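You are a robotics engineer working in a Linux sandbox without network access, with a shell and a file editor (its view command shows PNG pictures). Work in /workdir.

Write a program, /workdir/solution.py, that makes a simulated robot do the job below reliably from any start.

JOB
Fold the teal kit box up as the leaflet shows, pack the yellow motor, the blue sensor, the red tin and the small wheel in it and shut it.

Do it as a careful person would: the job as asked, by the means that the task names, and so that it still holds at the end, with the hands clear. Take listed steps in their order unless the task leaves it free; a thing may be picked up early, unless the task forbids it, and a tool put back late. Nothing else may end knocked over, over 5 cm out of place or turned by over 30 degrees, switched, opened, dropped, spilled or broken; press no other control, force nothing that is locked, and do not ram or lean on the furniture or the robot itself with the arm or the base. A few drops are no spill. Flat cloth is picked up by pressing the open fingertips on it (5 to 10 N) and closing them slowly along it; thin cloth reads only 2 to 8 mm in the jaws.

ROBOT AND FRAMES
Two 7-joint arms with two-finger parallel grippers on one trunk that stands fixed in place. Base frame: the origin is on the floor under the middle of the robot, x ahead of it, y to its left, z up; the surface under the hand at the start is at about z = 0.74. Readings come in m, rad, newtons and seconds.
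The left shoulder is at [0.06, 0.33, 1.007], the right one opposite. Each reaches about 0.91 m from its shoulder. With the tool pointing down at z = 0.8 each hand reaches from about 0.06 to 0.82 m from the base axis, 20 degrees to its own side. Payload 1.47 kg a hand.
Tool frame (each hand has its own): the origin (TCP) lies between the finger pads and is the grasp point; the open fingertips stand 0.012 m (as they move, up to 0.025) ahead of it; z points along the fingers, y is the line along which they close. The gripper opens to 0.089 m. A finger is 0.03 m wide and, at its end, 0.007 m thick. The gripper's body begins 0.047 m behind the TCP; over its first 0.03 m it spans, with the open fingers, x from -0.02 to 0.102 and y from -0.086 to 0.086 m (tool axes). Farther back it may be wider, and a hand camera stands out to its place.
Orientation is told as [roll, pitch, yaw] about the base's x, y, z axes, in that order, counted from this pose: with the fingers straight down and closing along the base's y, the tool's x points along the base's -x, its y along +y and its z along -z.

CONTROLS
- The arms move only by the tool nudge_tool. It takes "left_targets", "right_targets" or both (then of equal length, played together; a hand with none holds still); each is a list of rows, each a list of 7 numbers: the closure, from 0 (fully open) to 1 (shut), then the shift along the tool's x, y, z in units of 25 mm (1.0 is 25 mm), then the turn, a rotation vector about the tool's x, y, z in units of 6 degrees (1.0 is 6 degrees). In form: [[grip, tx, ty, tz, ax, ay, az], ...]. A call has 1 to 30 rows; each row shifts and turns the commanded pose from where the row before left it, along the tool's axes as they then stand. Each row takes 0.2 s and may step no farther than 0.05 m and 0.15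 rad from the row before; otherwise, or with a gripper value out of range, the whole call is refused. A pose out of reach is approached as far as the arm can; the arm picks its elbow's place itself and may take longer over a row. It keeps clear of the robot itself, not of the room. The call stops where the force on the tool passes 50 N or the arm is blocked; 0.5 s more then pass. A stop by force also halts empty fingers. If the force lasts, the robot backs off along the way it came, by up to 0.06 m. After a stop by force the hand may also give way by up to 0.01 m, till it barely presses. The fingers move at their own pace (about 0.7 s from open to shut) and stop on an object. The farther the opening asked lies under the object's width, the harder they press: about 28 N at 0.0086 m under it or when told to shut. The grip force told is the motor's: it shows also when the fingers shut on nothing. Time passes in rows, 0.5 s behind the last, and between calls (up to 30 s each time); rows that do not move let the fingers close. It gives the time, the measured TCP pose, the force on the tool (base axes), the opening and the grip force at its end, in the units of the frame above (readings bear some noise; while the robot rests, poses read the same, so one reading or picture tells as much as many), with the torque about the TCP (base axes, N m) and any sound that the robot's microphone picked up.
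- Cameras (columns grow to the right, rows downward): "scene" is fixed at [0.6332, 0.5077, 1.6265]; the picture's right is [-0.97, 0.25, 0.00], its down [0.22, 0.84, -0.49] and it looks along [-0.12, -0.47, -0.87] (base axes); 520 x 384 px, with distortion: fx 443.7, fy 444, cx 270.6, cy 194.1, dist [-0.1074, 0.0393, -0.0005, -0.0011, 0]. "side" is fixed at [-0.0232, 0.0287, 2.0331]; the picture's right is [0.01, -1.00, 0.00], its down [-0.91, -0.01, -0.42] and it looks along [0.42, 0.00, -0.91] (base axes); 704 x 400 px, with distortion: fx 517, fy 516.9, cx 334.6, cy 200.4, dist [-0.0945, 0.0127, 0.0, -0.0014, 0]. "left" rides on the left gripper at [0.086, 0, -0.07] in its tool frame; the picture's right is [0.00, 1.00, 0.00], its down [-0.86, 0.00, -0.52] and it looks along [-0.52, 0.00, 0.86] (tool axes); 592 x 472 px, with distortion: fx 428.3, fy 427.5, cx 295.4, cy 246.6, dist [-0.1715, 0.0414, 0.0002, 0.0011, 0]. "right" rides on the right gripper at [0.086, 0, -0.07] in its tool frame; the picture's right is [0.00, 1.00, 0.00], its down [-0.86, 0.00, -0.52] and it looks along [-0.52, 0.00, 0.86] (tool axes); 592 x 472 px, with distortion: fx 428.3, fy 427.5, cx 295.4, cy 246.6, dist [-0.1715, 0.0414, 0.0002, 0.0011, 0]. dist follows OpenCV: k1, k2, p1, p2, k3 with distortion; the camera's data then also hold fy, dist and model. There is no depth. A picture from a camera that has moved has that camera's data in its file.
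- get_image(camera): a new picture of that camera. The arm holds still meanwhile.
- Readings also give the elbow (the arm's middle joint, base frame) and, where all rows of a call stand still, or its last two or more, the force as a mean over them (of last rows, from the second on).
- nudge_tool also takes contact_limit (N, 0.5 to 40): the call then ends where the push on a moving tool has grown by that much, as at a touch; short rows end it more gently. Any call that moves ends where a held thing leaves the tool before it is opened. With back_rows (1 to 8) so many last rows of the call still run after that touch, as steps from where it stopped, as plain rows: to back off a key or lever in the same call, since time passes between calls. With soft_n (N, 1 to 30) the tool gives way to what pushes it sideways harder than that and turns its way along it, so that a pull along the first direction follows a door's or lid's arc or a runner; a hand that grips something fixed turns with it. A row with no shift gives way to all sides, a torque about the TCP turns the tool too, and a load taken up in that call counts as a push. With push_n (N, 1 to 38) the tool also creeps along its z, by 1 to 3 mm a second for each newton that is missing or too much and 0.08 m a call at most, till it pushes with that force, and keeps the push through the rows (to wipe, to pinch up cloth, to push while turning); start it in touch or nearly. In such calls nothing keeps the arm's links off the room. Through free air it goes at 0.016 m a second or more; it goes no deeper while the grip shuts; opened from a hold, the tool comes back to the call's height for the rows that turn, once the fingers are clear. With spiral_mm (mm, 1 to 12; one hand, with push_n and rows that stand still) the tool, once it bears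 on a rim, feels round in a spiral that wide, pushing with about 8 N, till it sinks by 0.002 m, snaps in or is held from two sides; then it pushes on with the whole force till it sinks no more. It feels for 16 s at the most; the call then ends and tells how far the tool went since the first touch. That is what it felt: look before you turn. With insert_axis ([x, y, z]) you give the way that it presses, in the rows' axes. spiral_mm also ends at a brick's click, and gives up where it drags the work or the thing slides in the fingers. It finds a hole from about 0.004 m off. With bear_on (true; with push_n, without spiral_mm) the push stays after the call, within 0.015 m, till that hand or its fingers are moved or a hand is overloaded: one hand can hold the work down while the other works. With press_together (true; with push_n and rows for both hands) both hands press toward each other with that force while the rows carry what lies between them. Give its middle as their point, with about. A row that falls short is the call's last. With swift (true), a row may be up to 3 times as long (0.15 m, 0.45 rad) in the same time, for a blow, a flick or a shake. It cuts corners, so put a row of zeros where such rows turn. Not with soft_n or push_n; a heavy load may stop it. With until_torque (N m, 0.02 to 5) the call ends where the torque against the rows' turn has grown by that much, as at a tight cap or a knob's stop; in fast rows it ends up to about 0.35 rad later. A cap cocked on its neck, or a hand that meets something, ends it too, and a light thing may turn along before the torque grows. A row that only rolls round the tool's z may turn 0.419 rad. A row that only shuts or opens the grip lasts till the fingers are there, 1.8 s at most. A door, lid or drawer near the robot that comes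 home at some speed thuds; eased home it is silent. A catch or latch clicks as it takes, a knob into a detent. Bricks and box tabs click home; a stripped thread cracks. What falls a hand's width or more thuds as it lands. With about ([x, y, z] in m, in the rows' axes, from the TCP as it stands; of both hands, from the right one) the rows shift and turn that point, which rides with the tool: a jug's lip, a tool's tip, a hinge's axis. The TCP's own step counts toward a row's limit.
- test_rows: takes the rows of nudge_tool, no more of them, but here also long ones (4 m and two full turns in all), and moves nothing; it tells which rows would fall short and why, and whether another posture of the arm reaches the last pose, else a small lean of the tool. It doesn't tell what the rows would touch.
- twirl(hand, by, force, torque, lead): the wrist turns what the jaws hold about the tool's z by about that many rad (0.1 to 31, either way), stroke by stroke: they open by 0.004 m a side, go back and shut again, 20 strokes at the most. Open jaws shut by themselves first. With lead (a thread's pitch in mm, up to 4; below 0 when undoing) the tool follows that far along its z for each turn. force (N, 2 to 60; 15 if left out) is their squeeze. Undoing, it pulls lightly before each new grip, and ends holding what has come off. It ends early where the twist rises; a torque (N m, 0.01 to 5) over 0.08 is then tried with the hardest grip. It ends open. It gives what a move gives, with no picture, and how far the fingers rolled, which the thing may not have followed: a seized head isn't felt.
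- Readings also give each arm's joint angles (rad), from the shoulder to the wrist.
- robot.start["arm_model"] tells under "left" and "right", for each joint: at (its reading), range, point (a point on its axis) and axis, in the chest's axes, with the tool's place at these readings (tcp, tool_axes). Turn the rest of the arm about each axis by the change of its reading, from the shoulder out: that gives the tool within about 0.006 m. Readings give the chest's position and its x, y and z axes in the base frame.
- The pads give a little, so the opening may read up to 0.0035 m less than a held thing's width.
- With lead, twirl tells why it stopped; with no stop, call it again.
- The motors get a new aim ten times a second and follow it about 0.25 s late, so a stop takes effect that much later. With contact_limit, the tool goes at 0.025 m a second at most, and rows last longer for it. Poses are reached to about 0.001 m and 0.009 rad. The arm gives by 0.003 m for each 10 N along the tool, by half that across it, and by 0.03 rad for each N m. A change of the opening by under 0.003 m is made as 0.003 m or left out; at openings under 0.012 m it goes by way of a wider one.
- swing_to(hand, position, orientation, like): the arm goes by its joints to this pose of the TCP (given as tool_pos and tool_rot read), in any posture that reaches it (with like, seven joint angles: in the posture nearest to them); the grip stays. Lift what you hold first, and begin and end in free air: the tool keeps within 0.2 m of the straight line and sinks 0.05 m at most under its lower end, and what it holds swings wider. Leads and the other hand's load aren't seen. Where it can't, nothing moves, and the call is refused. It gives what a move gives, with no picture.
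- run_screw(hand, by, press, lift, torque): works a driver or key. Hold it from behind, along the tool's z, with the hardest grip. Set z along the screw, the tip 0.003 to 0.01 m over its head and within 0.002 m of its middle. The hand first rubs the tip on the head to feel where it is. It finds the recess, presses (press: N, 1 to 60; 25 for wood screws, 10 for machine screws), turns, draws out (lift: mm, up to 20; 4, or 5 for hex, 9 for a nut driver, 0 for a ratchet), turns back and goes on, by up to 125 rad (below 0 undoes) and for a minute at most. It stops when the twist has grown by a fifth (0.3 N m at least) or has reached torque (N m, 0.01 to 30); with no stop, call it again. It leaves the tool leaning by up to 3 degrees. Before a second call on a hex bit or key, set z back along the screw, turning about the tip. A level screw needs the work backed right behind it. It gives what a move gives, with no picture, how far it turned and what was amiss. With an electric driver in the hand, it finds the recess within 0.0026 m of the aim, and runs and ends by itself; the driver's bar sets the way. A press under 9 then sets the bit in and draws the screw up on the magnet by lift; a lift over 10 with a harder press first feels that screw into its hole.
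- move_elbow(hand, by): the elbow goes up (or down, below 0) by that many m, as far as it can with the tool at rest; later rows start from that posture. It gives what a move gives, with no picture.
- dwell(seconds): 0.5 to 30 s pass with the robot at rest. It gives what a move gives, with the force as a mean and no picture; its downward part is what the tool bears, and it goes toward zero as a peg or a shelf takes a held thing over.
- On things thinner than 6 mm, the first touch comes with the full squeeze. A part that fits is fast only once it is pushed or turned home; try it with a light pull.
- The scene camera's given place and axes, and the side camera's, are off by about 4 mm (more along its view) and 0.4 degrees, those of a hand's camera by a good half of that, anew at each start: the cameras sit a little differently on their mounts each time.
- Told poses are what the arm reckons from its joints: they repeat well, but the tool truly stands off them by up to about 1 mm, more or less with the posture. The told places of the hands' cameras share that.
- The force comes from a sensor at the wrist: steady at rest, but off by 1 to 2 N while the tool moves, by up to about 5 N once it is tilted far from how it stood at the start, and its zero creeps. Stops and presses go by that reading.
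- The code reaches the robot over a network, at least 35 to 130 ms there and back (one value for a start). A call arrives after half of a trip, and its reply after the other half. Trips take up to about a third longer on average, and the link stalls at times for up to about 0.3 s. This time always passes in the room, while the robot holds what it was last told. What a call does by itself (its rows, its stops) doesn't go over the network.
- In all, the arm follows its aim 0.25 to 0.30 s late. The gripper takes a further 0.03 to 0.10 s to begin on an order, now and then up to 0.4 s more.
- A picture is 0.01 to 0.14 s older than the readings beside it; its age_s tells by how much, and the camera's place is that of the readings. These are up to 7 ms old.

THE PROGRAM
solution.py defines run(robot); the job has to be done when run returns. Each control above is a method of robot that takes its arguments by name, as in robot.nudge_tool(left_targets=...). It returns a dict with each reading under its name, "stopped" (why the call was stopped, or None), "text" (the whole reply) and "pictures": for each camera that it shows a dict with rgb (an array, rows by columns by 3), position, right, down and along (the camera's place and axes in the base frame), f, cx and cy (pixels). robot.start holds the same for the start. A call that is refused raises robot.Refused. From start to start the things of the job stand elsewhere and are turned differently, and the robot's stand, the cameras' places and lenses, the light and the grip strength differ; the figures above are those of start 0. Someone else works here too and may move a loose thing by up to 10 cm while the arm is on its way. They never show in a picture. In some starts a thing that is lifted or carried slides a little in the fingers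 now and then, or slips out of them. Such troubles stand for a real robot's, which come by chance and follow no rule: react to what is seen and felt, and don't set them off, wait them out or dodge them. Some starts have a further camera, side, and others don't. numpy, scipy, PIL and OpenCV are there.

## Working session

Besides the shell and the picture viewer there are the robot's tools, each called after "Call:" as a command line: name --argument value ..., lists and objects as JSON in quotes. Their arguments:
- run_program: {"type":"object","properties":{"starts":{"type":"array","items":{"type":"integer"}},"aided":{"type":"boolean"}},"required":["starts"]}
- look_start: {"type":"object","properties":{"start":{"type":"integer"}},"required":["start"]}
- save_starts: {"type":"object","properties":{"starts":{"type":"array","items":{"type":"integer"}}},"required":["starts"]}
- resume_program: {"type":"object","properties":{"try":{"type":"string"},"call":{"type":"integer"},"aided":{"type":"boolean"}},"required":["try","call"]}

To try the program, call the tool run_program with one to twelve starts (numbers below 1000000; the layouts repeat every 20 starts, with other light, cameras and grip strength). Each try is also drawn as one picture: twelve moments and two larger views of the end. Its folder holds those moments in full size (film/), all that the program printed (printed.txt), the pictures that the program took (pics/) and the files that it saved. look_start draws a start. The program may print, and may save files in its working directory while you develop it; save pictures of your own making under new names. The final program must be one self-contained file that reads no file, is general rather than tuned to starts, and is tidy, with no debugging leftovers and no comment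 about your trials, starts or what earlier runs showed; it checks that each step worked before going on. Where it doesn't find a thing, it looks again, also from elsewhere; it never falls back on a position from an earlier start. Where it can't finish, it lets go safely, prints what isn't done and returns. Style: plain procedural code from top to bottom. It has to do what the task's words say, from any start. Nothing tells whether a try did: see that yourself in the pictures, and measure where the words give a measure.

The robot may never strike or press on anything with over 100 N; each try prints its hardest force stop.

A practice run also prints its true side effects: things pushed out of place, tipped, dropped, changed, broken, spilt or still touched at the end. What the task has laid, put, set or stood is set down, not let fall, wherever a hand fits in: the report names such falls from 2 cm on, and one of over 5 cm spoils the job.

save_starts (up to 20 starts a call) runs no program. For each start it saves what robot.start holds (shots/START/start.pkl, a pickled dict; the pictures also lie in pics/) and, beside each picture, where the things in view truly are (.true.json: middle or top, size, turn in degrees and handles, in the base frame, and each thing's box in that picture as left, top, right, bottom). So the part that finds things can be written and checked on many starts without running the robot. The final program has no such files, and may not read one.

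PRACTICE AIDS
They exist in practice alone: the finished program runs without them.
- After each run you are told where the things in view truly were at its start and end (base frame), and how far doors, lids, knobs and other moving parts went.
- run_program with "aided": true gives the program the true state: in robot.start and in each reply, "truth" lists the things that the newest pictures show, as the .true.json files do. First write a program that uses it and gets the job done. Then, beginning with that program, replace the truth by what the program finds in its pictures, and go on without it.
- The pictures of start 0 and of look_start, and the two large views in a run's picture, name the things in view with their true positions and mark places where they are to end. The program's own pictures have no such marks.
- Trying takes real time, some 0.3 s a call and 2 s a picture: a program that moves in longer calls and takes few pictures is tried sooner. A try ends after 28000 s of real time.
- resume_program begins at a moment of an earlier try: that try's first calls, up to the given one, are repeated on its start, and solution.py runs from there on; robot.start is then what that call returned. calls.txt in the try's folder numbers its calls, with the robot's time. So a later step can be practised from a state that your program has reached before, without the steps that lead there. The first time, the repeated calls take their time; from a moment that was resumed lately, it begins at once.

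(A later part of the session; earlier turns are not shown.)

```bash
cd /workdir && for s in 10 13 17 19; do echo "#### $s"; grep -n "fold_panel\|lift_edge\|LOCATE\|^==" runs/053_start$s/log.txt | awk '/== fold_sides/{p=1} /== fold_front_ears/{p=0} p' | cut -c1-170 | grep -v "rise\|travel\|look\|snap" | head -90; done | head -220
```

```text
#### 10
27:== fold_sides
36:  LOCATE 31 110/0.000 err(0.1,-1.0,-0.5) 
39:34 fold_panel>lift_edge>move l[110.7  34.8   2.3] F[-0.1  0.3  0.1] o89 (r[-1.9  3.3 39. ]) d(-0,1,0.5)
40:35 fold_panel>lift_edge>move l[102.7  34.6   3.1] F[ 7.6 -1.2 -0.3] o89 (r[-2.1  3.4 39.3]) d(-0,1,0.5)
41:36 fold_panel>lift_edge>move l[102.6  34.6   3.1] F[ 7.7 -1.2 -0.3] o89 (r[-2.   3.2 39.3]) d(-0,1,0.5)
42:37 fold_panel>lift_edge>move l[102.6  34.6   3.4] F[ 9.3 -1.4 -0.8] o89 (r[-2.2  3.6 39.5]) d(-0,1,0.5) fs=2
43:38 fold_panel>lift_edge>move l[102.1  34.6   8.5] F[ 9.1 -1.  -1. ] o89 (r[-2.2  3.4 39.2]) d(-0,1,0.5) fs=7
44:39 fold_panel>lift_edge>move l[101.9  34.5   8.7] F[11.5 -0.4  0.1] o89 (r[-2.5  3.4 39.6]) d(-0,1,0.5)
45:40 fold_panel>lift_edge>move l[101.7  34.6   8.9] F[12.5 -1.4 -0.2] o89 (r[-2.5  3.2 39.6]) d(-0,1,0.6)
46:41 fold_panel>lift_edge>move l[100.2  34.6  15.1] F[12.9 -1.  -0.9] o89 (r[-2.7  3.3 39.7]) d(-0,1,0.5) fs=14
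47:42 fold_panel>lift_edge>move l[99.9 34.8 15.3] F[13.2 -0.8 -0.5] o89 (r[-3.   3.2 40.1]) d(-0,1,0.5)
48:43 fold_panel>lift_edge>move l[99.5 35.  14.9] F[15.7 -0.3  0.3] o89 (r[-3.5  3.3 40.2]) d(-1,1,0.8)
49:44 fold_panel>lift_edge>move l[96.2 35.1 23.3] F[14.8  0.3  2.2] o89 (r[-4.2  3.1 41. ]) d(-1,0,0.7) fs=24
50:45 fold_panel>lift_edge>move l[96.  35.1 23.3] F[14.5  0.1  2.1] o89 (r[-3.9  3.2 40.4]) d(-1,0,0.7)
51:46 fold_panel>lift_edge>move l[95.9 35.  23.4] F[15.4  0.3  2.5] o89 (r[-4.   3.2 40.4]) d(-1,0,0.7)
52:47 fold_panel>lift_edge>move l[74.6 34.7 63.9] F[7.  2.1 5.9] o89 (r[-3.6  3.  39.8]) d(-1,0,0.7) fs=62
53:48 fold_side>fold_panel>move l[19.7 34.1 45.4] F[5.9 0.8 6.2] o90 (r[-3.7  2.8 40.1]) d(-1,0,0.7) fs=139 ffe=-7 fbe=-7
54:49 fold_side>fold_panel>wait l[18.6 34.2 43.9] F[4.9 0.5 4.9] o90 r[-25.  -15.4   8.4] F[-4.3  3.  40.9] o0 d(-1,0,0.6) fs=141 ffe=-14 fbe=-14
55:50 fold_side>fold_panel>move l[18.2 34.2 41.7] F[7.6 1.8 6.9] o90 (r[-3.9  2.7 40.4]) d(-1,0,0.6) fs=143 ffe=-18 fbe=-18
56:51 fold_side>fold_panel>wait l[17.2 34.  41.2] F[6.4 1.2 6.4] o90 r[-25.1 -15.5   8.5] F[-3.9  2.8 40.2] o0 d(-1,0,0.6) fs=145 ffe=-24 fbe=-24
57:52 fold_side>fold_panel>move l[17.1 33.8 38.8] F[7.4 2.7 8.6] o90 (r[-3.8  3.  40. ]) d(-1,0,0.6) fs=146 ffe=-27 fbe=-27
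58:53 fold_side>fold_panel>wait l[16.8 33.7 38.6] F[7.3 2.4 8.2] o90 r[-25.1 -15.5   8.4] F[-3.9  2.7 40.4] o0 d(-1,0,0.6)
59:54 fold_side>fold_panel>move l[17.3 33.8 37.6] F[ 7.3  3.7 10.2] o90 (r[-3.9  2.7 40.2]) d(-1,0,0.6) ffe=-30 fbe=-30
60:55 fold_side>fold_panel>wait l[15.7 33.7 36.5] F[5.9 1.6 7.9] o90 r[-25.2 -15.6   8.4] F[-3.9  2.6 40.3] o0 d(-1,-0,0.7) fs=150 ffe=-43 fbe=-43
61:56 fold_side>fold_panel>wait l[14.9 33.8 35.6] F[5.2 0.7 6.2] o90 r[-25.  -15.7   8.2] F[-4.2  2.6 40.4] o0 d(-1,-0,0.7) fs=152 ffe=-51 fbe=-51
62:57 fold_side>fold_panel>move l[78.3 35.  55.3] F[-0.5  0.8 -0.5] o89 (r[-3.4  2.7 39.5]) d(-1,-0,0.7) fs=91 ffe=-27 fbe=-27
66:  LOCATE 60 110/0.000 err(0.1,-1.0,-0.1) fs 91/91 ffe -28/-27 fbe -28/-27
84:  LOCATE 77 228/0.000 err(-0.0,-0.4,-0.2) 
95:  LOCATE 87 158/0.000 err(0.1,-0.5,-0.2) 
98:90 fold_panel>lift_edge>move (l[-1.3 -1.4 37.8]) r[-107.7  -34.5    3. ] F[ 0.  -0.1  0.1] o89 d(-0,1,0.2)
99:91 fold_panel>lift_edge>move (l[-0.8 -1.8 37.3]) r[-102.1  -33.5    1.8] F[-13.1   1.2   6.9] o89 d(-0,1,0.2)
100:92 fold_panel>lift_edge>move (l[-0.6 -1.9 37.1]) r[-102.   -33.5    1.7] F[-12.9   0.9   7.1] o89 d(-0,1,0.2)
101:93 fold_panel>lift_edge>move (l[ 0.5 -3.  36.6]) r[-101.   -34.5    5.4] F[-10.2   1.6  -0.3] o89 d(0,0,0.5) ns=4
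102:94 fold_panel>lift_edge>move (l[ 0.9 -3.1 36.2]) r[-100.8  -34.7    5.3] F[-12.1   0.8  -0.1] o89 d(1,0,0.5)
103:95 fold_panel>lift_edge>move (l[ 1.3 -3.4 36.2]) r[-99.7 -35.   11. ] F[-11.    0.9  -1. ] o89 d(1,0,0.8) ns=10
104:96 fold_panel>lift_edge>move (l[ 2.3 -3.6 35.4]) r[-99.  -35.5   9.7] F[-14.7   0.1   0.4] o89 d(2,0,1.0)
105:97 fold_panel>lift_edge>move (l[ 2.7 -3.5 35.2]) r[-98.6 -35.7   9.4] F[-15.9  -1.2   0.9] o89 d(2,0,1.0)
106:98 fold_panel>lift_edge>move (l[ 4.  -3.8 34.8]) r[-95.4 -36.1  17.6] F[-17.   -2.4   1.2] o89 d(3,0,1.5) ns=18
107:99 fold_panel>lift_edge>move (l[ 4.2 -3.6 34.6]) r[-66.8 -35.4  47.5] F[-10.2  -4.4  13.6] o89 d(3,1,1.3) ns=66
108:100 fold_side>fold_panel>move (l[ 3.9 -3.6 34.9]) r[ -9.7 -33.9  28.8] F[-6.  -1.9 10.1] o89 d(3,1,1.3) ns=142 nfe=-13 nbe=-13
109:101 fold_side>fold_panel>wait l[31.1 14.1  8.8] F[ 3.8 -3.2 35.1] o0 r[ -8.5 -33.8  27.5] F[-4.1 -1.4  7.6] o89 d(3,1,1.3) ns=144 nfe=-22 nbe=-22
110:102 fold_side>fold_panel>move (l[ 3.8 -3.3 34.9]) r[ -8.  -33.9  26.6] F[-5.1 -1.3  9.2] o89 d(3,1,1.3) ns=146 nfe=-25 nbe=-25
111:103 fold_side>fold_panel>wait l[31.1 14.2  8.8] F[ 3.8 -3.2 35.1] o0 r[ -7.6 -33.9  26.1] F[-4.3 -1.1  8.1] o89 d(3,1,1.3) nfe=-28 nbe=-28
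112:104 fold_side>fold_panel>move (l[ 3.7 -3.1 35.2]) r[ -7.1 -33.7  25.4] F[-5.8 -1.7 10.1] o89 d(3,1,1.3) ns=148 nfe=-30 nbe=-30
113:105 fold_side>fold_panel>wait l[31.1 14.2  8.8] F[ 3.8 -3.2 35.1] o0 r[ -6.7 -33.6  24.9] F[-4.8 -1.3  8.8] o89 d(3,1,1.3) nfe=-36 nbe=-36
114:106 fold_side>fold_panel>move (l[ 3.9 -3.2 35.1]) r[ -6.7 -33.7  24.6] F[-4.7 -1.3  8.8] o89 d(3,1,1.3)
115:107 fold_side>fold_panel>wait l[31.1 14.3  8.8] F[ 3.8 -3.  35.1] o0 r[ -6.5 -33.7  24.5] F[-4.1 -0.4  8.5] o89 d(3,1,1.5) ns=149 nfe=-38 nbe=-38
116:108 fold_side>fold_panel>wait l[30.9 14.3  8.6] F[ 3.8 -2.8 35.3] o0 r[ -6.3 -33.7  24.1] F[-3.7 -0.1  8.1] o89 d(3,1,1.7) nfe=-41 nbe=-41
117:109 fold_side>fold_panel>move (l[ 3.5 -2.8 35.3]) r[-73.  -34.6  39.2] F[ 0.2 -0.1 -0.1] o89 d(3,1,1.7) ns=89 nfe=-21 nbe=-21
121:  LOCATE 112 167/0.000 err(1.1,-0.4,-0.4) ns 89/89 nfe -22/-21 nbe -22/-21
#### 13
27:== fold_sides
36:  LOCATE 31 147/0.000 err(0.3,-0.7,0.1) 
39:34 fold_panel>lift_edge>move l[-110.3   34.8    1.6] F[0.2 0.2 0.1] o89 (r[-2.5  2.  38.7]) d(-0,0,-0.1)
40:35 fold_panel>lift_edge>move l[-102.3   34.4    1.4] F[-8.3 -1.9  3.4] o89 (r[-2.3  2.2 38.3]) d(-0,0,-0.1)
41:36 fold_panel>lift_edge>move l[-102.3   34.4    1.3] F[-8.3 -1.8  3.4] o89 (r[-2.1  2.3 38.3]) d(-0,0,-0.2)
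42:37 fold_panel>lift_edge>move l[-102.2   34.3    1.1] F[-10.8  -0.4   5.3] o89 (r[-2.   2.3 38.2]) d(-0,0,-0.2)
43:38 fold_panel>lift_edge>move l[-101.7   34.5    4.3] F[-9.2 -1.6 -0.7] o89 (r[-1.7  2.4 37.7]) d(-0,1,-0.2) ns=4
44:39 fold_panel>lift_edge>move l[-101.3   34.8    4.1] F[-11.   -1.9   0.1] o89 (r[-1.3  2.7 37.8]) d(-0,1,-0.2)
45:40 fold_panel>lift_edge>move l[-100.9   35.2    3.5] F[-12.5  -0.8   0.1] o89 (r[-0.6  2.7 37.4]) d(1,1,-0.4)
46:41 fold_panel>lift_edge>move l[-99.2  35.5   9.3] F[-12.1  -1.2  -0.5] o89 (r[ 0.2  2.9 37. ]) d(1,1,-0.7) ns=9
47:42 fold_panel>lift_edge>move l[-98.6  35.8   8.6] F[-14.3  -0.2   0.5] o89 (r[ 1.2  3.1 36.4]) d(2,1,-0.9)
48:43 fold_panel>lift_edge>move l[-98.4  36.4   7.5] F[-15.    1.5   0.7] o89 (r[ 1.7  3.1 36. ]) d(2,1,-0.9)
49:44 fold_panel>lift_edge>move l[-95.6  36.5  15. ] F[-15.6   1.    0.1] o89 (r[ 2.7  3.1 35.7]) d(3,0,-1.4) ns=16
50:45 fold_panel>lift_edge>move l[-70.4  36.1  44.6] F[-11.1   5.3  11.8] o89 (r[ 3.2  2.9 35.7]) d(4,0,-1.4) ns=61
51:46 fold_side>fold_panel>move l[-12.   34.3  28. ] F[-4.5  1.6 10.5] o89 (r[ 3.2  3.  35.7]) d(4,0,-1.4) ns=140 nfe=-9 nbe=-9
52:47 fold_side>fold_panel>wait l[-11.4  34.3  27.1] F[-2.9  1.4  8. ] o89 r[ 33.1 -14.4   8.4] F[ 3.   2.8 35.8] o0 d(4,0,-1.4) ns=142 nfe=-14 nbe=-14
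53:48 fold_side>fold_panel>move l[-10.2  34.2  25.7] F[-4.4  2.1 11.1] o89 (r[ 3.   2.7 36. ]) d(4,0,-1.2) ns=144 nfe=-19 nbe=-19
54:49 fold_side>fold_panel>wait l[-9.7 34.1 25. ] F[-3.1  1.6  9.2] o89 r[ 33.1 -14.5   8.4] F[ 2.9  2.7 35.9] o0 d(4,0,-1.2) ns=145 nfe=-24 nbe=-24
55:50 fold_side>fold_panel>move l[-9.3 34.2 24.4] F[-4.3  1.9  9.8] o89 (r[ 3.   2.8 35.7]) d(4,0,-1.2) nfe=-27 nbe=-27
56:51 fold_side>fold_panel>wait l[-9.1 34.1 24.1] F[-3.8  1.6  9.2] o89 r[ 33.1 -14.5   8.4] F[ 3.   2.7 35.9] o0 d(4,0,-1.2) ns=147
57:52 fold_side>fold_panel>move l[-8.6 34.2 23.5] F[-4.8  2.  10.6] o89 (r[ 3.1  2.7 35.8]) d(4,0,-1.2) nfe=-29 nbe=-29
58:53 fold_side>fold_panel>wait l[-8.3 34.1 23.2] F[-4.2  1.7  9.7] o89 r[ 33.1 -14.6   8.4] F[ 2.9  2.6 35.9] o0 d(4,0,-1.2) nfe=-33 nbe=-33
59:54 fold_side>fold_panel>wait l[-8.1 34.1 23. ] F[-2.9  0.3  8.6] o89 r[ 33.  -14.7   8.4] F[ 2.8  2.3 36. ] o0 d(4,0,-1.2) ns=148 nfe=-36 nbe=-36
60:55 fold_side>fold_panel>move l[-76.2  35.2  39.3] F[0.1 0.3 0.1] o89 (r[ 2.5  2.1 36.2]) d(4,0,-1.2) ns=89 nfe=-18 nbe=-18
64:  LOCATE 58 144/0.001 err(0.4,-0.9,-0.1) ns 89/89 nfe -19/-18 nbe -19/-18
82:  LOCATE 75 259/0.000 err(0.9,-1.0,-0.2) 
93:  LOCATE 85 148/0.000 err(-0.0,0.3,0.1) 
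96:88 fold_panel>lift_edge>move (l[-1.1 -1.3 38. ]) r[112.2 -34.9   2.4] F[ 0.3  0.1 -0.1] o89 d(0,-0,-0.1)
97:89 fold_panel>lift_edge>move (l[-1.1 -1.2 38.3]) r[102.6 -35.3   3.1] F[ 6.   0.4 -0.7] o89 d(0,-0,-0.1) fs=2
98:90 fold_panel>lift_edge>move (l[-1.3 -1.  38.2]) r[102.6 -35.4   3.1] F[ 5.8  0.2 -0.6] o89 d(-1,-0,-0.1)
99:91 fold_panel>lift_edge>move (l[-1.3 -1.2 38.1]) r[102.3 -35.3   4.2] F[ 9.2  0.  -0.7] o89 d(-1,-0,-0.1)
100:92 fold_panel>lift_edge>move (l[-1.6 -1.1 38.2]) r[101.6 -35.6   9.6] F[ 9.9  0.4 -1.3] o89 d(-1,-0,-0.1) fs=8
101:93 fold_panel>lift_edge>move (l[-1.6 -0.9 38.3]) r[101.3 -35.4  10.5] F[11.   0.5 -0.2] o89 d(-1,-0,-0.1)
102:94 fold_panel>lift_edge>move (l[-1.7 -0.9 38.5]) r[101.  -35.5  11. ] F[12.4  0.9 -0.8] o89 d(-1,-0,-0.3) fs=10
103:95 fold_panel>lift_edge>move (l[-2.  -0.8 38.6]) r[ 99.2 -35.8  16.3] F[11.7  0.  -1.1] o89 d(-1,-0,-0.3) fs=16
104:96 fold_panel>lift_edge>move (l[-2.2 -0.7 38.9]) r[ 98.8 -35.9  16.7] F[13.3  0.4 -0.3] o89 d(-1,-0,-0.4)
105:97 fold_panel>lift_edge>move (l[-2.6 -0.5 39. ]) r[ 98.5 -36.3  16.8] F[15.2 -0.2  0.4] o89 d(-1,-0,-0.4)
106:98 fold_panel>lift_edge>move (l[-2.7 -0.5 39.5]) r[ 94.8 -36.3  25.1] F[13.5 -0.9  2.2] o89 d(-2,-0,-0.4) fs=27
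107:99 fold_panel>lift_edge>move (l[-2.8 -0.5 39.1]) r[ 94.6 -36.4  25.3] F[13.9 -0.8  2.2] o89 d(-2,-0,-0.6)
108:100 fold_panel>lift_edge>move (l[-2.9 -0.5 39.2]) r[ 94.2 -36.5  25.4] F[14.2 -0.6  3.7] o89 d(-2,-0,-0.6)
109:101 fold_panel>lift_edge>move (l[-2.8 -0.5 38.9]) r[ 69.8 -34.7  59.6] F[ 0.1  0.4 -0.7] o89 d(-2,-0,-0.6) fs=17
110:102 fold_side>fold_panel>move (l[-2.6 -0.7 38.8]) r[ 15.7 -35.1  40.7] F[ 0.3  0.3 -0.6] o89 d(-2,-0,-0.6)
111:103 fold_side>fold_panel>wait l[-30.4  14.    7.8] F[-2.6 -0.6 38.8] o0 r[ 15.9 -35.3  40.7] F[ 0.4  0.4 -0.7] o89 d(-2,-0,-0.6)
112:104 fold_side>fold_panel>move (l[-2.7 -0.6 38.7]) r[ 14.9 -35.1  38.7] F[ 0.1  0.3 -0.6] o89 d(-2,-0,-0.6)
113:105 fold_side>fold_panel>wait l[-30.4  14.1   7.8] F[-2.7 -0.6 38.8] o0 r[ 15.  -35.1  38.7] F[ 0.1  0.3 -0.5] o89 d(-2,-0,-0.6)
114:106 fold_side>fold_panel>wait l[-30.3  14.1   7.8] F[-2.6 -0.5 38.8] o0 r[ 15.  -35.1  38.7] F[ 0.1  0.3 -0.7] o89 d(-2,-0,-0.6)
115:107 fold_side>fold_panel>move (l[-2.6 -0.3 39.4]) r[ 80.3 -35.9  55.4] F[ 0.3  0.3 -0.3] o89 d(-2,-0,-0.6)
119:  LOCATE 110 147/0.000 err(0.8,0.3,0.0) fs 17/17 ffe 1/0 fbe 1/0
122:113 fold_panel>lift_edge>move (l[-2.9  0.4 39.4]) r[110.9 -34.8   2.3] F[ 0.1  0.2 -0.1] o89 d(-1,-0,-0.2)
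123:114 fold_panel>lift_edge>move (l[-2.9  0.3 39.2]) r[ 99.7 -34.7   2.2] F[3.2 0.3 0.3] o89 d(-1,-0,-0.2)
124:115 fold_panel>lift_edge>move (l[-2.9  0.3 39.4]) r[ 99.7 -34.7   2.2] F[3.2 0.5 0.4] o89 d(-1,-0,-0.2)
125:116 fold_panel>lift_edge>move (l[-3.   0.3 39.3]) r[ 98.7 -34.8   4.6] F[6.7 0.3 1.2] o89 d(-1,-0,-0.2) fs=20
126:117 fold_panel>lift_edge>move (l[-3.   0.3 39.2]) r[ 98.2 -34.7   6.1] F[ 9.2 -0.1  2.1] o89 d(-1,-0,-0.2) fs=22
127:118 fold_panel>lift_edge>move (l[-3.1  0.3 39.1]) r[ 96.9 -34.8   9.7] F[7.9 0.6 1.4] o89 d(-1,-0,-0.2) fs=26
128:119 fold_panel>lift_edge>move (l[-3.1  0.4 39.4]) r[ 95.9 -34.7  11. ] F[9.5 0.  2.5] o89 d(-1,-0,-0.0) fs=28
129:120 fold_panel>lift_edge>move (l[-3.1  0.3 39.2]) r[ 95.1 -34.8  12.5] F[11.3  0.3  3.5] o89 d(-1,-0,-0.0) fs=30
130:121 fold_panel>lift_edge>move (l[-3.2  0.4 39.4]) r[ 92.8 -34.8  16.2] F[ 9.8 -0.1  3.2] o89 d(-1,-0,-0.0) fs=34
131:122 fold_panel>lift_edge>move (l[-3.2  0.2 39.2]) r[ 91.7 -34.7  17.6] F[12.  -0.7  4.7] o89 d(-1,-0,-0.0) fs=37
132:123 fold_panel>lift_edge>move (l[-3.5  0.5 39.6]) r[ 87.4 -34.8  22.9] F[10.4  0.   4.3] o89 d(-1,-0,-0.0) fs=44
133:124 fold_panel>lift_edge>move (l[-3.3  0.3 39.6]) r[ 68.9 -35.   59.7] F[ 3.3  0.  -2.8] o89 d(-1,-0,-0.2) fs=70
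134:125 fold_side>fold_panel>move (l[-3.4  0.3 39.6]) r[ 20.  -34.2  45.4] F[6.  0.2 5.7] o90 d(-1,-0,-0.2) fs=139 ffe=-7 fbe=-7
135:126 fold_side>fold_panel>wait l[-29.5  13.8   7.8] F[-3.3  0.3 39.4] o0 r[ 19.1 -34.5  44.7] F[4.9 0.2 5. ] o90 d(-1,-0,-0.2) fs=140 ffe=-12 fbe=-12
136:127 fold_side>fold_panel>move (l[-3.3  0.3 39.4]) r[ 19.2 -34.2  42. ] F[ 6.9 -0.1  6.2] o90 d(-1,-0,-0.2) fs=142 ffe=-16 fbe=-16
137:128 fold_side>fold_panel>wait l[-29.5  13.8   7.8] F[-3.4  0.3 39.5] o0 r[ 18.5 -34.3  41.6] F[ 6.3 -0.1  5.7] o90 d(-1,-0,-0.2) ffe=-20 fbe=-20
138:129 fold_side>fold_panel>move (l[-3.4  0.3 39.7]) r[ 17.9 -34.2  39.6] F[ 6.8 -1.3  8.2] o90 d(-1,-0,-0.2) fs=146 ffe=-24 fbe=-24
139:130 fold_side>fold_panel>wait l[-29.7  13.8   7.7] F[-3.3  0.5 39.4] o0 r[ 17.2 -34.2  38.8] F[ 6.2 -0.1  7.6] o90 d(-1,-0,-0.2) ffe=-28 fbe=-28
140:131 fold_side>fold_panel>move (l[-3.3  0.3 39.3]) r[ 18.  -34.5  37.2] F[ 7.5 -1.7  9.6] o90 d(-1,-0,-0.2) fs=148 ffe=-30 fbe=-30
141:132 fold_side>fold_panel>wait l[-29.7  13.9   7.7] F[-3.4  0.5 39.6] o0 r[ 15.7 -34.3  35.5] F[ 5.8 -1.3  7.6] o90 d(-1,-0,-0.2) fs=151 ffe=-46 fbe=-46
142:133 fold_side>fold_panel>wait l[-29.7  13.9   7.7] F[-3.5  0.3 39.6] o0 r[ 14.3 -34.2  34.3] F[ 4.4 -0.6  5.6] o90 d(-1,-0,-0.2) fs=154 ffe=-58 fbe=-57
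143:134 fold_side>fold_panel>move (l[-3.5  0.5 40. ]) r[ 80.  -35.3  56.5] F[ 0.1  0.3 -0.8] o89 d(-1,-0,-0.2) fs=92 ffe=-31 fbe=-31
147:  LOCATE 137 170/0.000 err(0.3,0.3,-0.0) fs 92/92 ffe -31/-31 fbe -33/-31
#### 17
27:== fold_sides
36:  LOCATE 31 138/0.000 err(1.1,-0.5,0.2) 
39:34 fold_panel>lift_edge>move (l[-1.  -1.2 37.8]) r[-111.1  -35.6    1.7] F[0.3 0.2 1. ] o89 d(-1,0,-0.2)
40:35 fold_panel>lift_edge>move (l[-0.4 -1.5 37.3]) r[-102.7  -36.     1.4] F[-8.9  0.2  6.1] o89 d(-1,0,-0.2)
41:36 fold_panel>lift_edge>move (l[-0.7 -1.7 37.3]) r[-102.6  -36.     1.4] F[-9.  -0.3  5.9] o89 d(-1,0,-0.2)
42:37 fold_panel>lift_edge>move (l[-0.3 -1.6 37.2]) r[-102.5  -36.     1.3] F[-11.6  -0.5   8.7] o89 d(-1,0,-0.2)
43:38 fold_panel>lift_edge>move (l[-0.1 -2.1 37.2]) r[-101.7  -36.8    5.1] F[-9.8  1.9  0.1] o89 d(-0,0,-0.2) ns=4
44:39 fold_panel>lift_edge>move (l[ 0.4 -2.1 36.7]) r[-101.2  -37.2    4.8] F[-11.5   1.4   0.3] o89 d(-0,-0,0.0)
45:40 fold_panel>lift_edge>move (l[ 0.9 -2.2 36.4]) r[-100.9  -37.4    4. ] F[-12.9   0.1   0.3] o89 d(0,-0,0.2)
46:41 fold_panel>lift_edge>move (l[ 1.9 -2.4 36.1]) r[-99.3 -38.2  10. ] F[-12.    0.2  -0.4] o89 d(1,-0,0.7) ns=9
47:42 fold_panel>lift_edge>move (l[ 1.8 -2.3 36.3]) r[-99.4 -38.4   8.9] F[-14.   -1.2   0.8] o89 d(1,-0,0.7)
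48:43 fold_panel>lift_edge>move (l[ 2.3 -2.  36.5]) r[-98.4 -38.6   8.1] F[-14.7  -1.3   0.4] o89 d(2,-0,0.7) ns=7
49:44 fold_panel>lift_edge>move (l[ 3.8 -2.5 35.1]) r[-95.4 -39.1  15.8] F[-15.5  -2.1   0.6] o89 d(3,-0,1.3) ns=16
50:45 fold_panel>lift_edge>move (l[ 4.2 -2.3 35. ]) r[-70.5 -38.4  44.5] F[-11.4  -7.4  13.6] o89 d(3,-0,1.3) ns=61
51:46 fold_side>fold_panel>move (l[ 3.8 -2.1 35.2]) r[-12.  -35.3  27.1] F[-4.2 -2.6 11.4] o89 d(3,0,1.2) ns=141 nfe=-11 nbe=-11
52:47 fold_side>fold_panel>wait l[33.6 11.9  8.1] F[ 4.  -2.5 35.1] o0 r[-11.  -35.5  26.5] F[-2.9 -2.   9.1] o89 d(3,0,1.2) ns=143 nfe=-18 nbe=-18
53:48 fold_side>fold_panel>move (l[ 3.8 -2.2 35.1]) r[-10.1 -35.5  25.1] F[-4.  -2.3 10.8] o89 d(3,0,1.2) ns=145 nfe=-22 nbe=-22
54:49 fold_side>fold_panel>wait l[33.6 11.9  8.1] F[ 4.  -2.3 35. ] o0 r[ -9.7 -35.5  24.2] F[-3.2 -0.4 10. ] o89 d(3,0,1.2) nfe=-27 nbe=-27
55:50 fold_side>fold_panel>move (l[ 4.  -2.3 35. ]) r[ -9.4 -35.5  23.4] F[-3.6 -2.4 11.8] o89 d(3,0,1.2) ns=147 nfe=-29 nbe=-29
56:51 fold_side>fold_panel>wait l[33.6 11.9  8.1] F[ 3.9 -2.1 35.2] o0 r[ -9.3 -35.4  22.9] F[-3.1 -1.9 10.8] o89 d(3,0,1.0) nfe=-32 nbe=-32
57:52 fold_side>fold_panel>move (l[ 3.7 -2.3 34.9]) r[ -8.9 -35.5  22.9] F[-3.7 -0.3 10.8] o89 d(3,0,1.0)
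58:53 fold_side>fold_panel>wait l[33.6 11.9  8.1] F[ 3.7 -2.4 35. ] o0 r[ -8.8 -35.4  22.3] F[-2.7  0.3  9.6] o89 d(3,0,1.2) ns=149 nfe=-38 nbe=-37
59:54 fold_side>fold_panel>wait l[33.6 12.   8.1] F[ 3.6 -2.3 35.1] o0 r[ -8.7 -35.4  22.1] F[-2.3  0.5  9. ] o89 d(3,0,1.2) nfe=-40 nbe=-40
60:55 fold_side>fold_panel>move (l[ 3.7 -2.  35.2]) r[-75.7 -36.3  39.3] F[0.4 0.  0.4] o89 d(3,0,1.2) ns=89 nfe=-20 nbe=-20
64:  LOCATE 58 139/0.000 err(1.4,-0.1,0.2) ns 89/89 nfe -20/-20 nbe -21/-20
82:  LOCATE 75 242/0.000 err(0.6,-1.8,0.2) 
93:  LOCATE 85 154/0.000 err(0.9,-0.5,0.2) 
96:88 fold_panel>lift_edge>move (l[-0.6 -1.1 37.9]) r[110.8 -35.3   2. ] F[-0.2  0.2  0.6] o89 d(-1,0,-0.2)
97:89 fold_panel>lift_edge>move (l[-0.7 -1.4 37.8]) r[101.7 -35.4   3.4] F[ 6.9  0.3 -0.5] o89 d(-1,0,-0.2) fs=2
98:90 fold_panel>lift_edge>move (l[-0.8 -1.  38.1]) r[101.6 -35.5   3.4] F[ 6.8  0.  -0.6] o89 d(-1,0,-0.2)
99:91 fold_panel>lift_edge>move (l[-1.  -1.3 38.1]) r[101.5 -35.5   3.7] F[ 8.6  0.  -0.7] o89 d(-1,0,-0.2)
100:92 fold_panel>lift_edge>move (l[-1.  -1.  38.6]) r[101.4 -35.6   4.7] F[ 9.8 -0.2 -0.6] o89 d(-1,1,-0.4)
101:93 fold_panel>lift_edge>move (l[-1.2 -0.8 38.3]) r[100.4 -35.6   9.8] F[10.5  0.3 -0.9] o89 d(-1,1,-0.3) fs=9
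102:94 fold_panel>lift_edge>move (l[-1.2 -1.  38.3]) r[100.4 -35.5  10.7] F[11.4  0.1 -0.7] o89 d(-1,1,-0.3)
103:95 fold_panel>lift_edge>move (l[-1.2 -1.  38.3]) r[100.2 -35.6  10.8] F[12.1  0.1 -1. ] o89 d(-1,1,-0.3)
104:96 fold_panel>lift_edge>move (l[-1.2 -0.7 38.4]) r[ 98.8 -36.   16. ] F[12.4  0.3 -0.8] o89 d(-2,1,-0.3) fs=16
105:97 fold_panel>lift_edge>move (l[-1.4 -0.8 38.4]) r[ 98.4 -36.   16.5] F[14.6 -1.2  0.1] o89 d(-2,1,-0.4)
106:98 fold_panel>lift_edge>move (l[-1.7 -0.8 38.9]) r[ 98.2 -36.1  16.5] F[14.1 -1.4  0.1] o89 d(-2,0,-0.6)
107:99 fold_panel>lift_edge>move (l[-1.8 -0.7 39. ]) r[ 94.4 -36.1  24.5] F[13.3 -2.3  1.7] o89 d(-2,0,-0.6) fs=26
108:100 fold_panel>lift_edge>move (l[-2.  -0.8 39.1]) r[ 94.4 -36.2  25.2] F[14.3 -2.1  2.8] o89 d(-2,0,-0.6)
109:101 fold_panel>lift_edge>move (l[-2.1 -0.7 39. ]) r[ 94.3 -36.2  25.1] F[14.9 -2.   3.3] o89 d(-2,0,-0.6)
110:102 fold_panel>lift_edge>move (l[-1.9 -0.6 38.8]) r[ 68.4 -35.8  60.1] F[0.5 0.4 0.2] o89 d(-2,0,-0.6) fs=17
111:103 fold_side>fold_panel>move (l[-2.  -0.6 38.8]) r[ 13.8 -35.5  40.8] F[0.3 0.  0.3] o89 d(-2,0,-0.6)
112:104 fold_side>fold_panel>wait l[-32.5  11.7   8. ] F[-1.9 -0.6 38.7] o0 r[ 14.2 -35.7  41. ] F[ 0.4 -0.1  0.2] o89 d(-2,0,-0.6)
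113:105 fold_side>fold_panel>move (l[-1.7 -0.5 39.1]) r[ 13.6 -35.7  39. ] F[0.5 0.2 0.2] o89 d(-2,0,-0.6)
114:106 fold_side>fold_panel>wait l[-32.4  11.7   8. ] F[-1.9 -0.7 38.8] o0 r[ 13.7 -35.6  39.2] F[0.3 0.3 0.2] o89 d(-2,0,-0.6)
115:107 fold_side>fold_panel>wait l[-32.3  11.7   8. ] F[-1.6 -0.7 38.5] o0 r[ 13.7 -35.6  39.2] F[-0.2  0.1  0.2] o89 d(-2,0,-0.6)
116:108 fold_side>fold_panel>move (l[-1.6 -0.8 38.5]) r[ 78.1 -34.8  56.3] F[-0.1  0.2  0.1] o89 d(-2,0,-0.6)
120:  LOCATE 111 155/0.000 err(0.7,-0.9,0.1) fs 18/17 ffe 1/0 fbe 0/0
123:114 fold_panel>lift_edge>move (l[-1.8 -1.1 38.6]) r[110.6 -35.2   1.9] F[ 0.2 -0.5  0. ] o89 d(-1,1,-0.1)
124:115 fold_panel>lift_edge>move (l[-2.1 -1.  38.8]) r[ 99.2 -34.9   2.5] F[ 3.  -0.8  0.7] o89 d(-1,1,-0.1)
125:116 fold_panel>lift_edge>move (l[-1.9 -1.1 38.4]) r[ 99.2 -34.9   2.4] F[ 3.2 -0.6  0.8] o89 d(-1,1,-0.1)
126:117 fold_panel>lift_edge>move (l[-2.3 -1.  38.7]) r[ 98.5 -34.8   4.3] F[ 7.  -0.4  2.2] o89 d(-1,1,-0.1) fs=19
127:118 fold_panel>lift_edge>move (l[-2.1 -0.8 38.6]) r[ 98.  -34.9   5.3] F[ 8.5 -0.6  2. ] o89 d(-1,1,-0.1) fs=21
128:119 fold_panel>lift_edge>move (l[-2.  -0.8 39.1]) r[ 96.5 -35.    9.6] F[ 7.3 -0.8  1.5] o89 d(-1,1,-0.1) fs=26
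129:120 fold_panel>lift_edge>move (l[-2. -1. 39.]) r[ 95.3 -34.9  11.2] F[ 9.9 -0.7  2.9] o89 d(-1,1,-0.1) fs=28
130:121 fold_panel>lift_edge>move (l[-2.3 -0.9 38.6]) r[ 94.8 -34.9  11.9] F[11.3 -1.4  4.5] o89 d(-1,1,-0.1)
131:122 fold_panel>lift_edge>move (l[-2.  -1.4 38.3]) r[ 92.2 -34.7  16.3] F[10.1 -1.1  3.3] o89 d(-1,1,-0.1) fs=35
132:123 fold_panel>lift_edge>move (l[-2.3 -1.  38.8]) r[ 91.6 -34.9  17.1] F[12.6 -1.4  5. ] o89 d(-1,1,-0.3)
133:124 fold_panel>lift_edge>move (l[-2.1 -0.7 38.7]) r[ 87.5 -34.8  22.6] F[10.4 -1.6  4.1] o89 d(-1,1,-0.3) fs=43
134:125 fold_panel>lift_edge>move (l[-2.3 -0.7 39.2]) r[ 69.5 -35.4  59.8] F[ 3.2  0.1 -2.4] o89 d(-1,1,-0.3) fs=69
135:126 fold_side>fold_panel>move (l[-2.2 -0.6 39.1]) r[ 20.  -35.3  45.5] F[ 6.3 -1.3  6.5] o90 d(-1,1,-0.3) fs=139 ffe=-7 fbe=-7
136:127 fold_side>fold_panel>wait l[-31.4  12.1   8. ] F[-2.2 -0.5 38.5] o0 r[ 18.8 -35.6  44.6] F[ 4.8 -1.   5.8] o90 d(-1,1,-0.3) fs=141 ffe=-12 fbe=-12
137:128 fold_side>fold_panel>move (l[-2.2 -0.6 38.9]) r[ 19.1 -35.2  42.2] F[ 6.6 -1.4  6.8] o90 d(-1,1,-0.3) fs=142 ffe=-16 fbe=-16
138:129 fold_side>fold_panel>wait l[-31.5  12.1   8. ] F[-2.1 -0.7 38.9] o0 r[ 18.5 -35.3  41.5] F[ 5.8 -1.5  6.4] o90 d(-1,1,-0.3) ffe=-19 fbe=-19
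139:130 fold_side>fold_panel>move (l[-2.3 -0.6 39. ]) r[ 18.2 -35.4  39.1] F[ 6.7 -2.3  9.5] o90 d(-1,1,-0.3) fs=146 ffe=-24 fbe=-24
140:131 fold_side>fold_panel>wait l[-31.5  12.2   8. ] F[-2.4 -0.5 38.8] o0 r[ 17.5 -35.2  38.2] F[ 6.7 -1.8  8.5] o90 d(-1,1,-0.3) ffe=-28 fbe=-28
141:132 fold_side>fold_panel>move (l[-2.4 -0.6 39.1]) r[ 18.1 -35.3  36.7] F[ 7.6 -2.5 10.4] o90 d(-1,1,-0.3) fs=148 ffe=-30 fbe=-30
142:133 fold_side>fold_panel>wait l[-31.5  12.3   8. ] F[-2.4 -0.4 38.9] o0 r[ 16.8 -35.1  36.3] F[ 6.1 -2.2  8.7] o90 d(-1,1,-0.3) fs=150 ffe=-39 fbe=-39
143:134 fold_side>fold_panel>move (l[-2.5 -0.5 39. ]) r[ 16.6 -35.1  35.5] F[ 6.3 -2.4  9.1] o90 d(-1,1,-0.5) ffe=-42 fbe=-42
144:135 fold_side>fold_panel>wait l[-31.5  12.3   8. ] F[-2.4 -0.4 38.8] o0 r[ 15.3 -35.2  34.3] F[ 4.8 -1.8  7.5] o90 d(-1,1,-0.5) fs=153 ffe=-53 fbe=-53
145:136 fold_side>fold_panel>wait l[-31.5  12.4   8. ] F[-2.4 -0.4 39.1] o0 r[ 14.3 -35.1  33.7] F[ 4.3 -1.4  6.4] o90 d(-2,1,-0.5) fs=155 ffe=-59 fbe=-59
146:137 fold_side>fold_panel>move (l[-2.3 -0.4 38.9]) r[ 78.8 -35.4  56.9] F[ 0.2  0.  -0.1] o89 d(-1,1,-0.5) fs=93 ffe=-33 fbe=-33
150:  LOCATE 140 167/0.000 err(0.6,-1.1,0.3) fs 93/93 ffe -32/-33 fbe -34/-33
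#### 19
27:== fold_sides
36:  LOCATE 31 137/0.000 err(-0.4,-0.3,-0.5) 
39:34 fold_panel>lift_edge>move (l[-1.8 -1.5 38.2]) r[-109.1  -35.     2.1] F[-0.3 -0.   0.2] o89 d(0,0,0.5)
40:35 fold_panel>lift_edge>move (l[-1.5 -1.7 37.7]) r[-101.5  -35.     1.6] F[-10.    1.    3.5] o89 d(0,0,0.5)
41:36 fold_panel>lift_edge>move (l[-1.3 -1.7 37.6]) r[-101.4  -35.     1.6] F[-9.8  0.8  4. ] o89 d(0,0,0.5)
42:37 fold_panel>lift_edge>move (l[-1.3 -1.8 37.5]) r[-101.1  -35.5    6.1] F[-8.9  1.8 -0.2] o89 d(0,0,0.5) ns=5
43:38 fold_panel>lift_edge>move (l[-0.8 -1.8 37.5]) r[-100.6  -35.5    5.5] F[-12.1   0.6   0.4] o89 d(1,0,0.7)
44:39 fold_panel>lift_edge>move (l[-0.1 -2.2 36.6]) r[-99.5 -36.   11.2] F[-11.    1.2  -1. ] o89 d(1,-0,0.7) ns=10
45:40 fold_panel>lift_edge>move (l[ 1.1 -2.6 35.6]) r[-98.5 -37.    9.2] F[-14.2  -0.7   0.2] o89 d(2,-0,1.2) ns=8
46:41 fold_panel>lift_edge>move (l[ 1.3 -2.6 35.9]) r[-98.1 -37.2   9.3] F[-13.9  -0.5  -0.2] o89 d(2,-0,1.2)
47:42 fold_panel>lift_edge>move (l[ 2.5 -3.1 35.1]) r[-95.5 -37.2  16.6] F[-15.8  -2.8   0.5] o89 d(3,-0,1.5) ns=17
48:43 fold_panel>lift_edge>move (l[ 3.7 -2.8 34.7]) r[-68.7 -36.7  45.6] F[-10.6  -5.6  12.2] o89 d(4,-0,1.5) ns=63
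49:44 fold_side>fold_panel>move (l[ 3.4 -2.8 35. ]) r[-10.9 -35.1  28.2] F[-4.3 -1.9 10.5] o89 d(4,0,1.5) ns=141 nfe=-11 nbe=-11
50:45 fold_side>fold_panel>wait l[33.2 15.4  8.1] F[ 3.3 -2.8 34.9] o0 r[-10.1 -35.2  27.3] F[-3.2 -1.5  8.5] o89 d(4,0,1.5) ns=143 nfe=-17 nbe=-17
51:46 fold_side>fold_panel>move (l[ 3.4 -2.7 34.9]) r[ -8.6 -35.   26. ] F[-5.2 -2.4 10.6] o89 d(4,0,1.5) ns=145 nfe=-23 nbe=-23
52:47 fold_side>fold_panel>wait l[33.2 15.5  8.1] F[ 3.4 -2.7 35. ] o0 r[ -8.  -34.8  25. ] F[-3.9 -2.3  9.2] o89 d(4,1,1.5) nfe=-28 nbe=-28
53:48 fold_side>fold_panel>move (l[ 3.4 -2.7 34.8]) r[ -7.8 -34.7  24.7] F[-4.8 -1.  10.4] o89 d(4,1,1.5) ns=147
54:49 fold_side>fold_panel>wait l[33.2 15.5  8.1] F[ 3.3 -2.7 35.1] o0 r[ -7.7 -34.7  24.6] F[-4.4 -1.1  9.9] o89 d(4,1,1.5)
55:50 fold_side>fold_panel>move (l[ 3.5 -2.5 35. ]) r[ -7.5 -34.8  24.4] F[-4.6 -1.3 10.4] o89 d(4,1,1.5) nfe=-30 nbe=-30
56:51 fold_side>fold_panel>wait l[33.2 15.5  8.1] F[ 3.4 -2.5 35.1] o0 r[ -7.  -34.7  23.4] F[-3.8 -1.1  9.2] o89 d(4,1,1.5) ns=149 nfe=-36 nbe=-36
57:52 fold_side>fold_panel>wait l[33.2 15.7  8.1] F[ 3.4 -2.4 35. ] o0 r[ -6.8 -34.7  23.1] F[-3.3 -0.7  8.5] o89 d(4,1,1.5) nfe=-40 nbe=-40
```

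```bash
cd /workdir && ls runs/049_start13 runs/053_start13 | head -60; ls -d src_*; for r in 048_start13 048_start5 048_start9 049_start13 049_start16 049_start19 049_start2 052_start13 053_start10 053_start13 053_start17 053_start19; do echo "# $r"; grep -B1 -A0 "^[0-9]* [a-z_]*>fold_panel>move" runs/$r/log.txt | grep "lift_edge" | sed 's/fold_panel>lift_edge>move//; s/([lr]\[[^]]*\])//; s/o89//; s/d([^)]*)//' | cut -c1-100; done
```

```text
runs/049_start13:
calls.txt
film
film.png
log.txt
looks.pkl
mark_fold_back_ears.pkl
mark_fold_front_ears.pkl
mark_fold_lid_edges.pkl
mark_fold_sides.pkl
mark_lock_front_wall.pkl
mark_motor.pkl
mark_raise_back_wall.pkl
mark_raise_front_wall.pkl
mark_sensor.pkl
mark_shut_lid.pkl
mark_survey.pkl
mark_tin.pkl
mark_wheel.pkl
pics
printed.txt
solution.py

runs/053_start13:
calls.txt
film
film.png
joints.txt
log.txt
looks.pkl
mark_fold_back_ears.pkl
mark_fold_front_ears.pkl
mark_fold_lid_edges.pkl
mark_fold_sides.pkl
mark_lock_front_wall.pkl
mark_motor.pkl
mark_raise_back_wall.pkl
mark_raise_front_wall.pkl
mark_sensor.pkl
mark_shut_lid.pkl
mark_survey.pkl
mark_tin.pkl
mark_wheel.pkl
pics
printed.txt
solution.py
src_044
src_045
src_053
# 048_start13
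73  l[-68.8  36.2  54.6] F[-2.6 -0.5 -2.2]   ns=65
136  r[ 74.5 -36.5  61.5] F[ 7.2 -0.6  4.7]   fs=63
# 048_start5
44  l[-74.1  35.1  61.3] F[-12.2   6.7  13.6]   ns=59
108  r[ 75.2 -36.1  62.7] F[ 7.1 -1.5  6.7]   fs=61
250  r[  64.9 -240.5   53.4] F[ 7.3 -3.   4.9]   fw=55
288  r[ -63.1 -240.4   36.4] F[-16.1  -5.9  18.6]   nw=59
309  r[   0.9 -258.    48.6] F[ 0.4 -3.2  0.8]   flap=69
# 048_start9
43  r[-77.  -36.9  56.2] F[-22.2 -12.5  23.3]   ns=52
103  r[ 75.6 -35.5  63. ] F[ 8.  -1.6  6.9]   fs=62
242  r[  67.4 -237.6   55.9] F[ 8.4 -1.5  7.7]   fw=62
268  r[ -63.4 -240.7   33.9] F[-14.5  -6.9  11.9]   nw=53
303  r[   0.4 -257.8   49.9] F[ 0.  -2.5  0. ] o90  flap=74
# 049_start13
76  l[-67.8  36.3  55.5] F[-3.6  0.2 -0.4]   ns=65
140  r[ 73.6 -36.3  62. ] F[ 6.7 -0.6  4.5]   fs=64
335  r[  67.5 -239.2   54.9] F[ 8.4 -1.5  5.4]   fw=60
360  r[ -63.9 -241.3   34.7] F[-16.   -6.   14.9]   nw=54
399  r[   0.5 -258.8   48.5] F[-1.  -3.6  0.4]   flap=70
# 049_start16
76  r[-69.  -35.   55.5] F[-4.3  0.5  0.4]   ns=63
139  r[ 75.7 -35.8  63.1] F[ 7.9 -3.2  9.3]   fs=64
317  r[  67.2 -238.6   54.6] F[ 7.5 -2.4  7. ]   fw=64
342  r[ -64.3 -241.2   32.2] F[-12.5  -5.5   8.4]   nw=49
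371  r[   0.  -258.5   48.9] F[ 0.  -3.6  0.6]   flap=70
# 049_start19
76  l[-68.2  35.6  56.1] F[-3.6  0.2  0.3]   ns=63
141  r[ 75.1 -36.3  61.5] F[ 7.3 -2.   6.2]   fs=64
333  r[  66.  -240.3   53.9] F[ 7.9 -1.6  5.7]   fw=62
360  r[ -64.7 -240.    32.2] F[-12.4  -5.4   8.5]   nw=50
392  r[  -0.1 -258.3   49.4] F[ 0.2 -3.2  0.8] o90  flap=73
# 049_start2
43  l[-76.8  37.2  57.1] F[-19.9   6.4  18.8]   ns=53
111  r[ 75.6 -36.1  61.9] F[ 7.8 -1.3  6.4]   fs=60
293  r[  64.7 -240.6   54.6] F[ 6.6 -0.2  5.6]   fw=63
318  r[ -64.1 -239.8   34.4] F[-15.1  -4.4  13.6]   nw=54
352  r[   0.7 -265.5   54.2] F[ -5.9 -13.   13.4]   flap=59
# 052_start13
# 053_start10
47  l[74.6 34.7 63.9] F[7.  2.1 5.9]    fs=62
99   r[-66.8 -35.4  47.5] F[-10.2  -4.4  13.6]   ns=66
279   r[  62.  -238.3   52.6] F[ 0.1 -0.3 -0.1]   fw=12
303   r[  62.5 -239.2   51.4] F[ 3.5  0.3 -3. ]   fw=69
329   r[ -58.5 -239.    36.1] F[ 0.3 -0.3 -0.1]   nw=9
355   r[ -60.5 -238.7   35. ] F[-4.  -1.1  0.6]   nw=69
376   r[   0.5 -265.5   55.3] F[ -4.3 -10.1   9.7]   flap=61
# 053_start13
45  l[-70.4  36.1  44.6] F[-11.1   5.3  11.8]    ns=61
101   r[ 69.8 -34.7  59.6] F[ 0.1  0.4 -0.7]   fs=17
124   r[ 68.9 -35.   59.7] F[ 3.3  0.  -2.8]   fs=70
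306   r[  62.  -239.4   52.6] F[ 0.3  0.1 -0.6]   fw=16
329   r[  63.8 -238.9   51.6] F[ 3.4 -0.8 -3. ]   fw=67
358   r[ -57.6 -238.    36. ] F[ 0.1  0.  -0.2]   nw=12
379   r[ -60.7 -238.3   33.8] F[-3.6  0.2 -0.7]   nw=70
400   r[   1.  -262.7   55.1] F[-3.  -6.   6.6] o90  flap=70
# 053_start17
45   r[-70.5 -38.4  44.5] F[-11.4  -7.4  13.6]   ns=61
102   r[ 68.4 -35.8  60.1] F[0.5 0.4 0.2]   fs=17
125   r[ 69.5 -35.4  59.8] F[ 3.2  0.1 -2.4]   fs=69
306   r[  61.6 -237.9   51.6] F[-0.3  0.  -0.2]   fw=16
329   r[  62.6 -238.    52.2] F[ 2.6 -0.4 -2.4]   fw=68
353   r[ -62.  -240.    37.3] F[-10.5  -5.7   9. ]   nw=59
387   r[   0.6 -260.5   53.8] F[-1.2 -4.5  3.8] o90  flap=73
# 053_start19
43   r[-68.7 -36.7  45.6] F[-10.6  -5.6  12.2]   ns=63
99   r[ 69.2 -34.6  59.5] F[0.4 0.4 0.9] o88  fs=17
122   r[ 69.3 -34.7  59.1] F[ 3.1  0.1 -2.4]   fs=70
304   r[  66.8 -238.5   56.4] F[ 7.4 -1.4  4.9]   fw=62
330   r[ -57.3 -238.1   36.1] F[ 0.3 -0.4  0. ]  
352   r[ -58.8 -238.5   34.4] F[-2.6 -0.4 -1.5]   nw=71
373   r[  -0.3 -263.2   54.5] F[-4.7 -6.3  7.7] o90  flap=69
```

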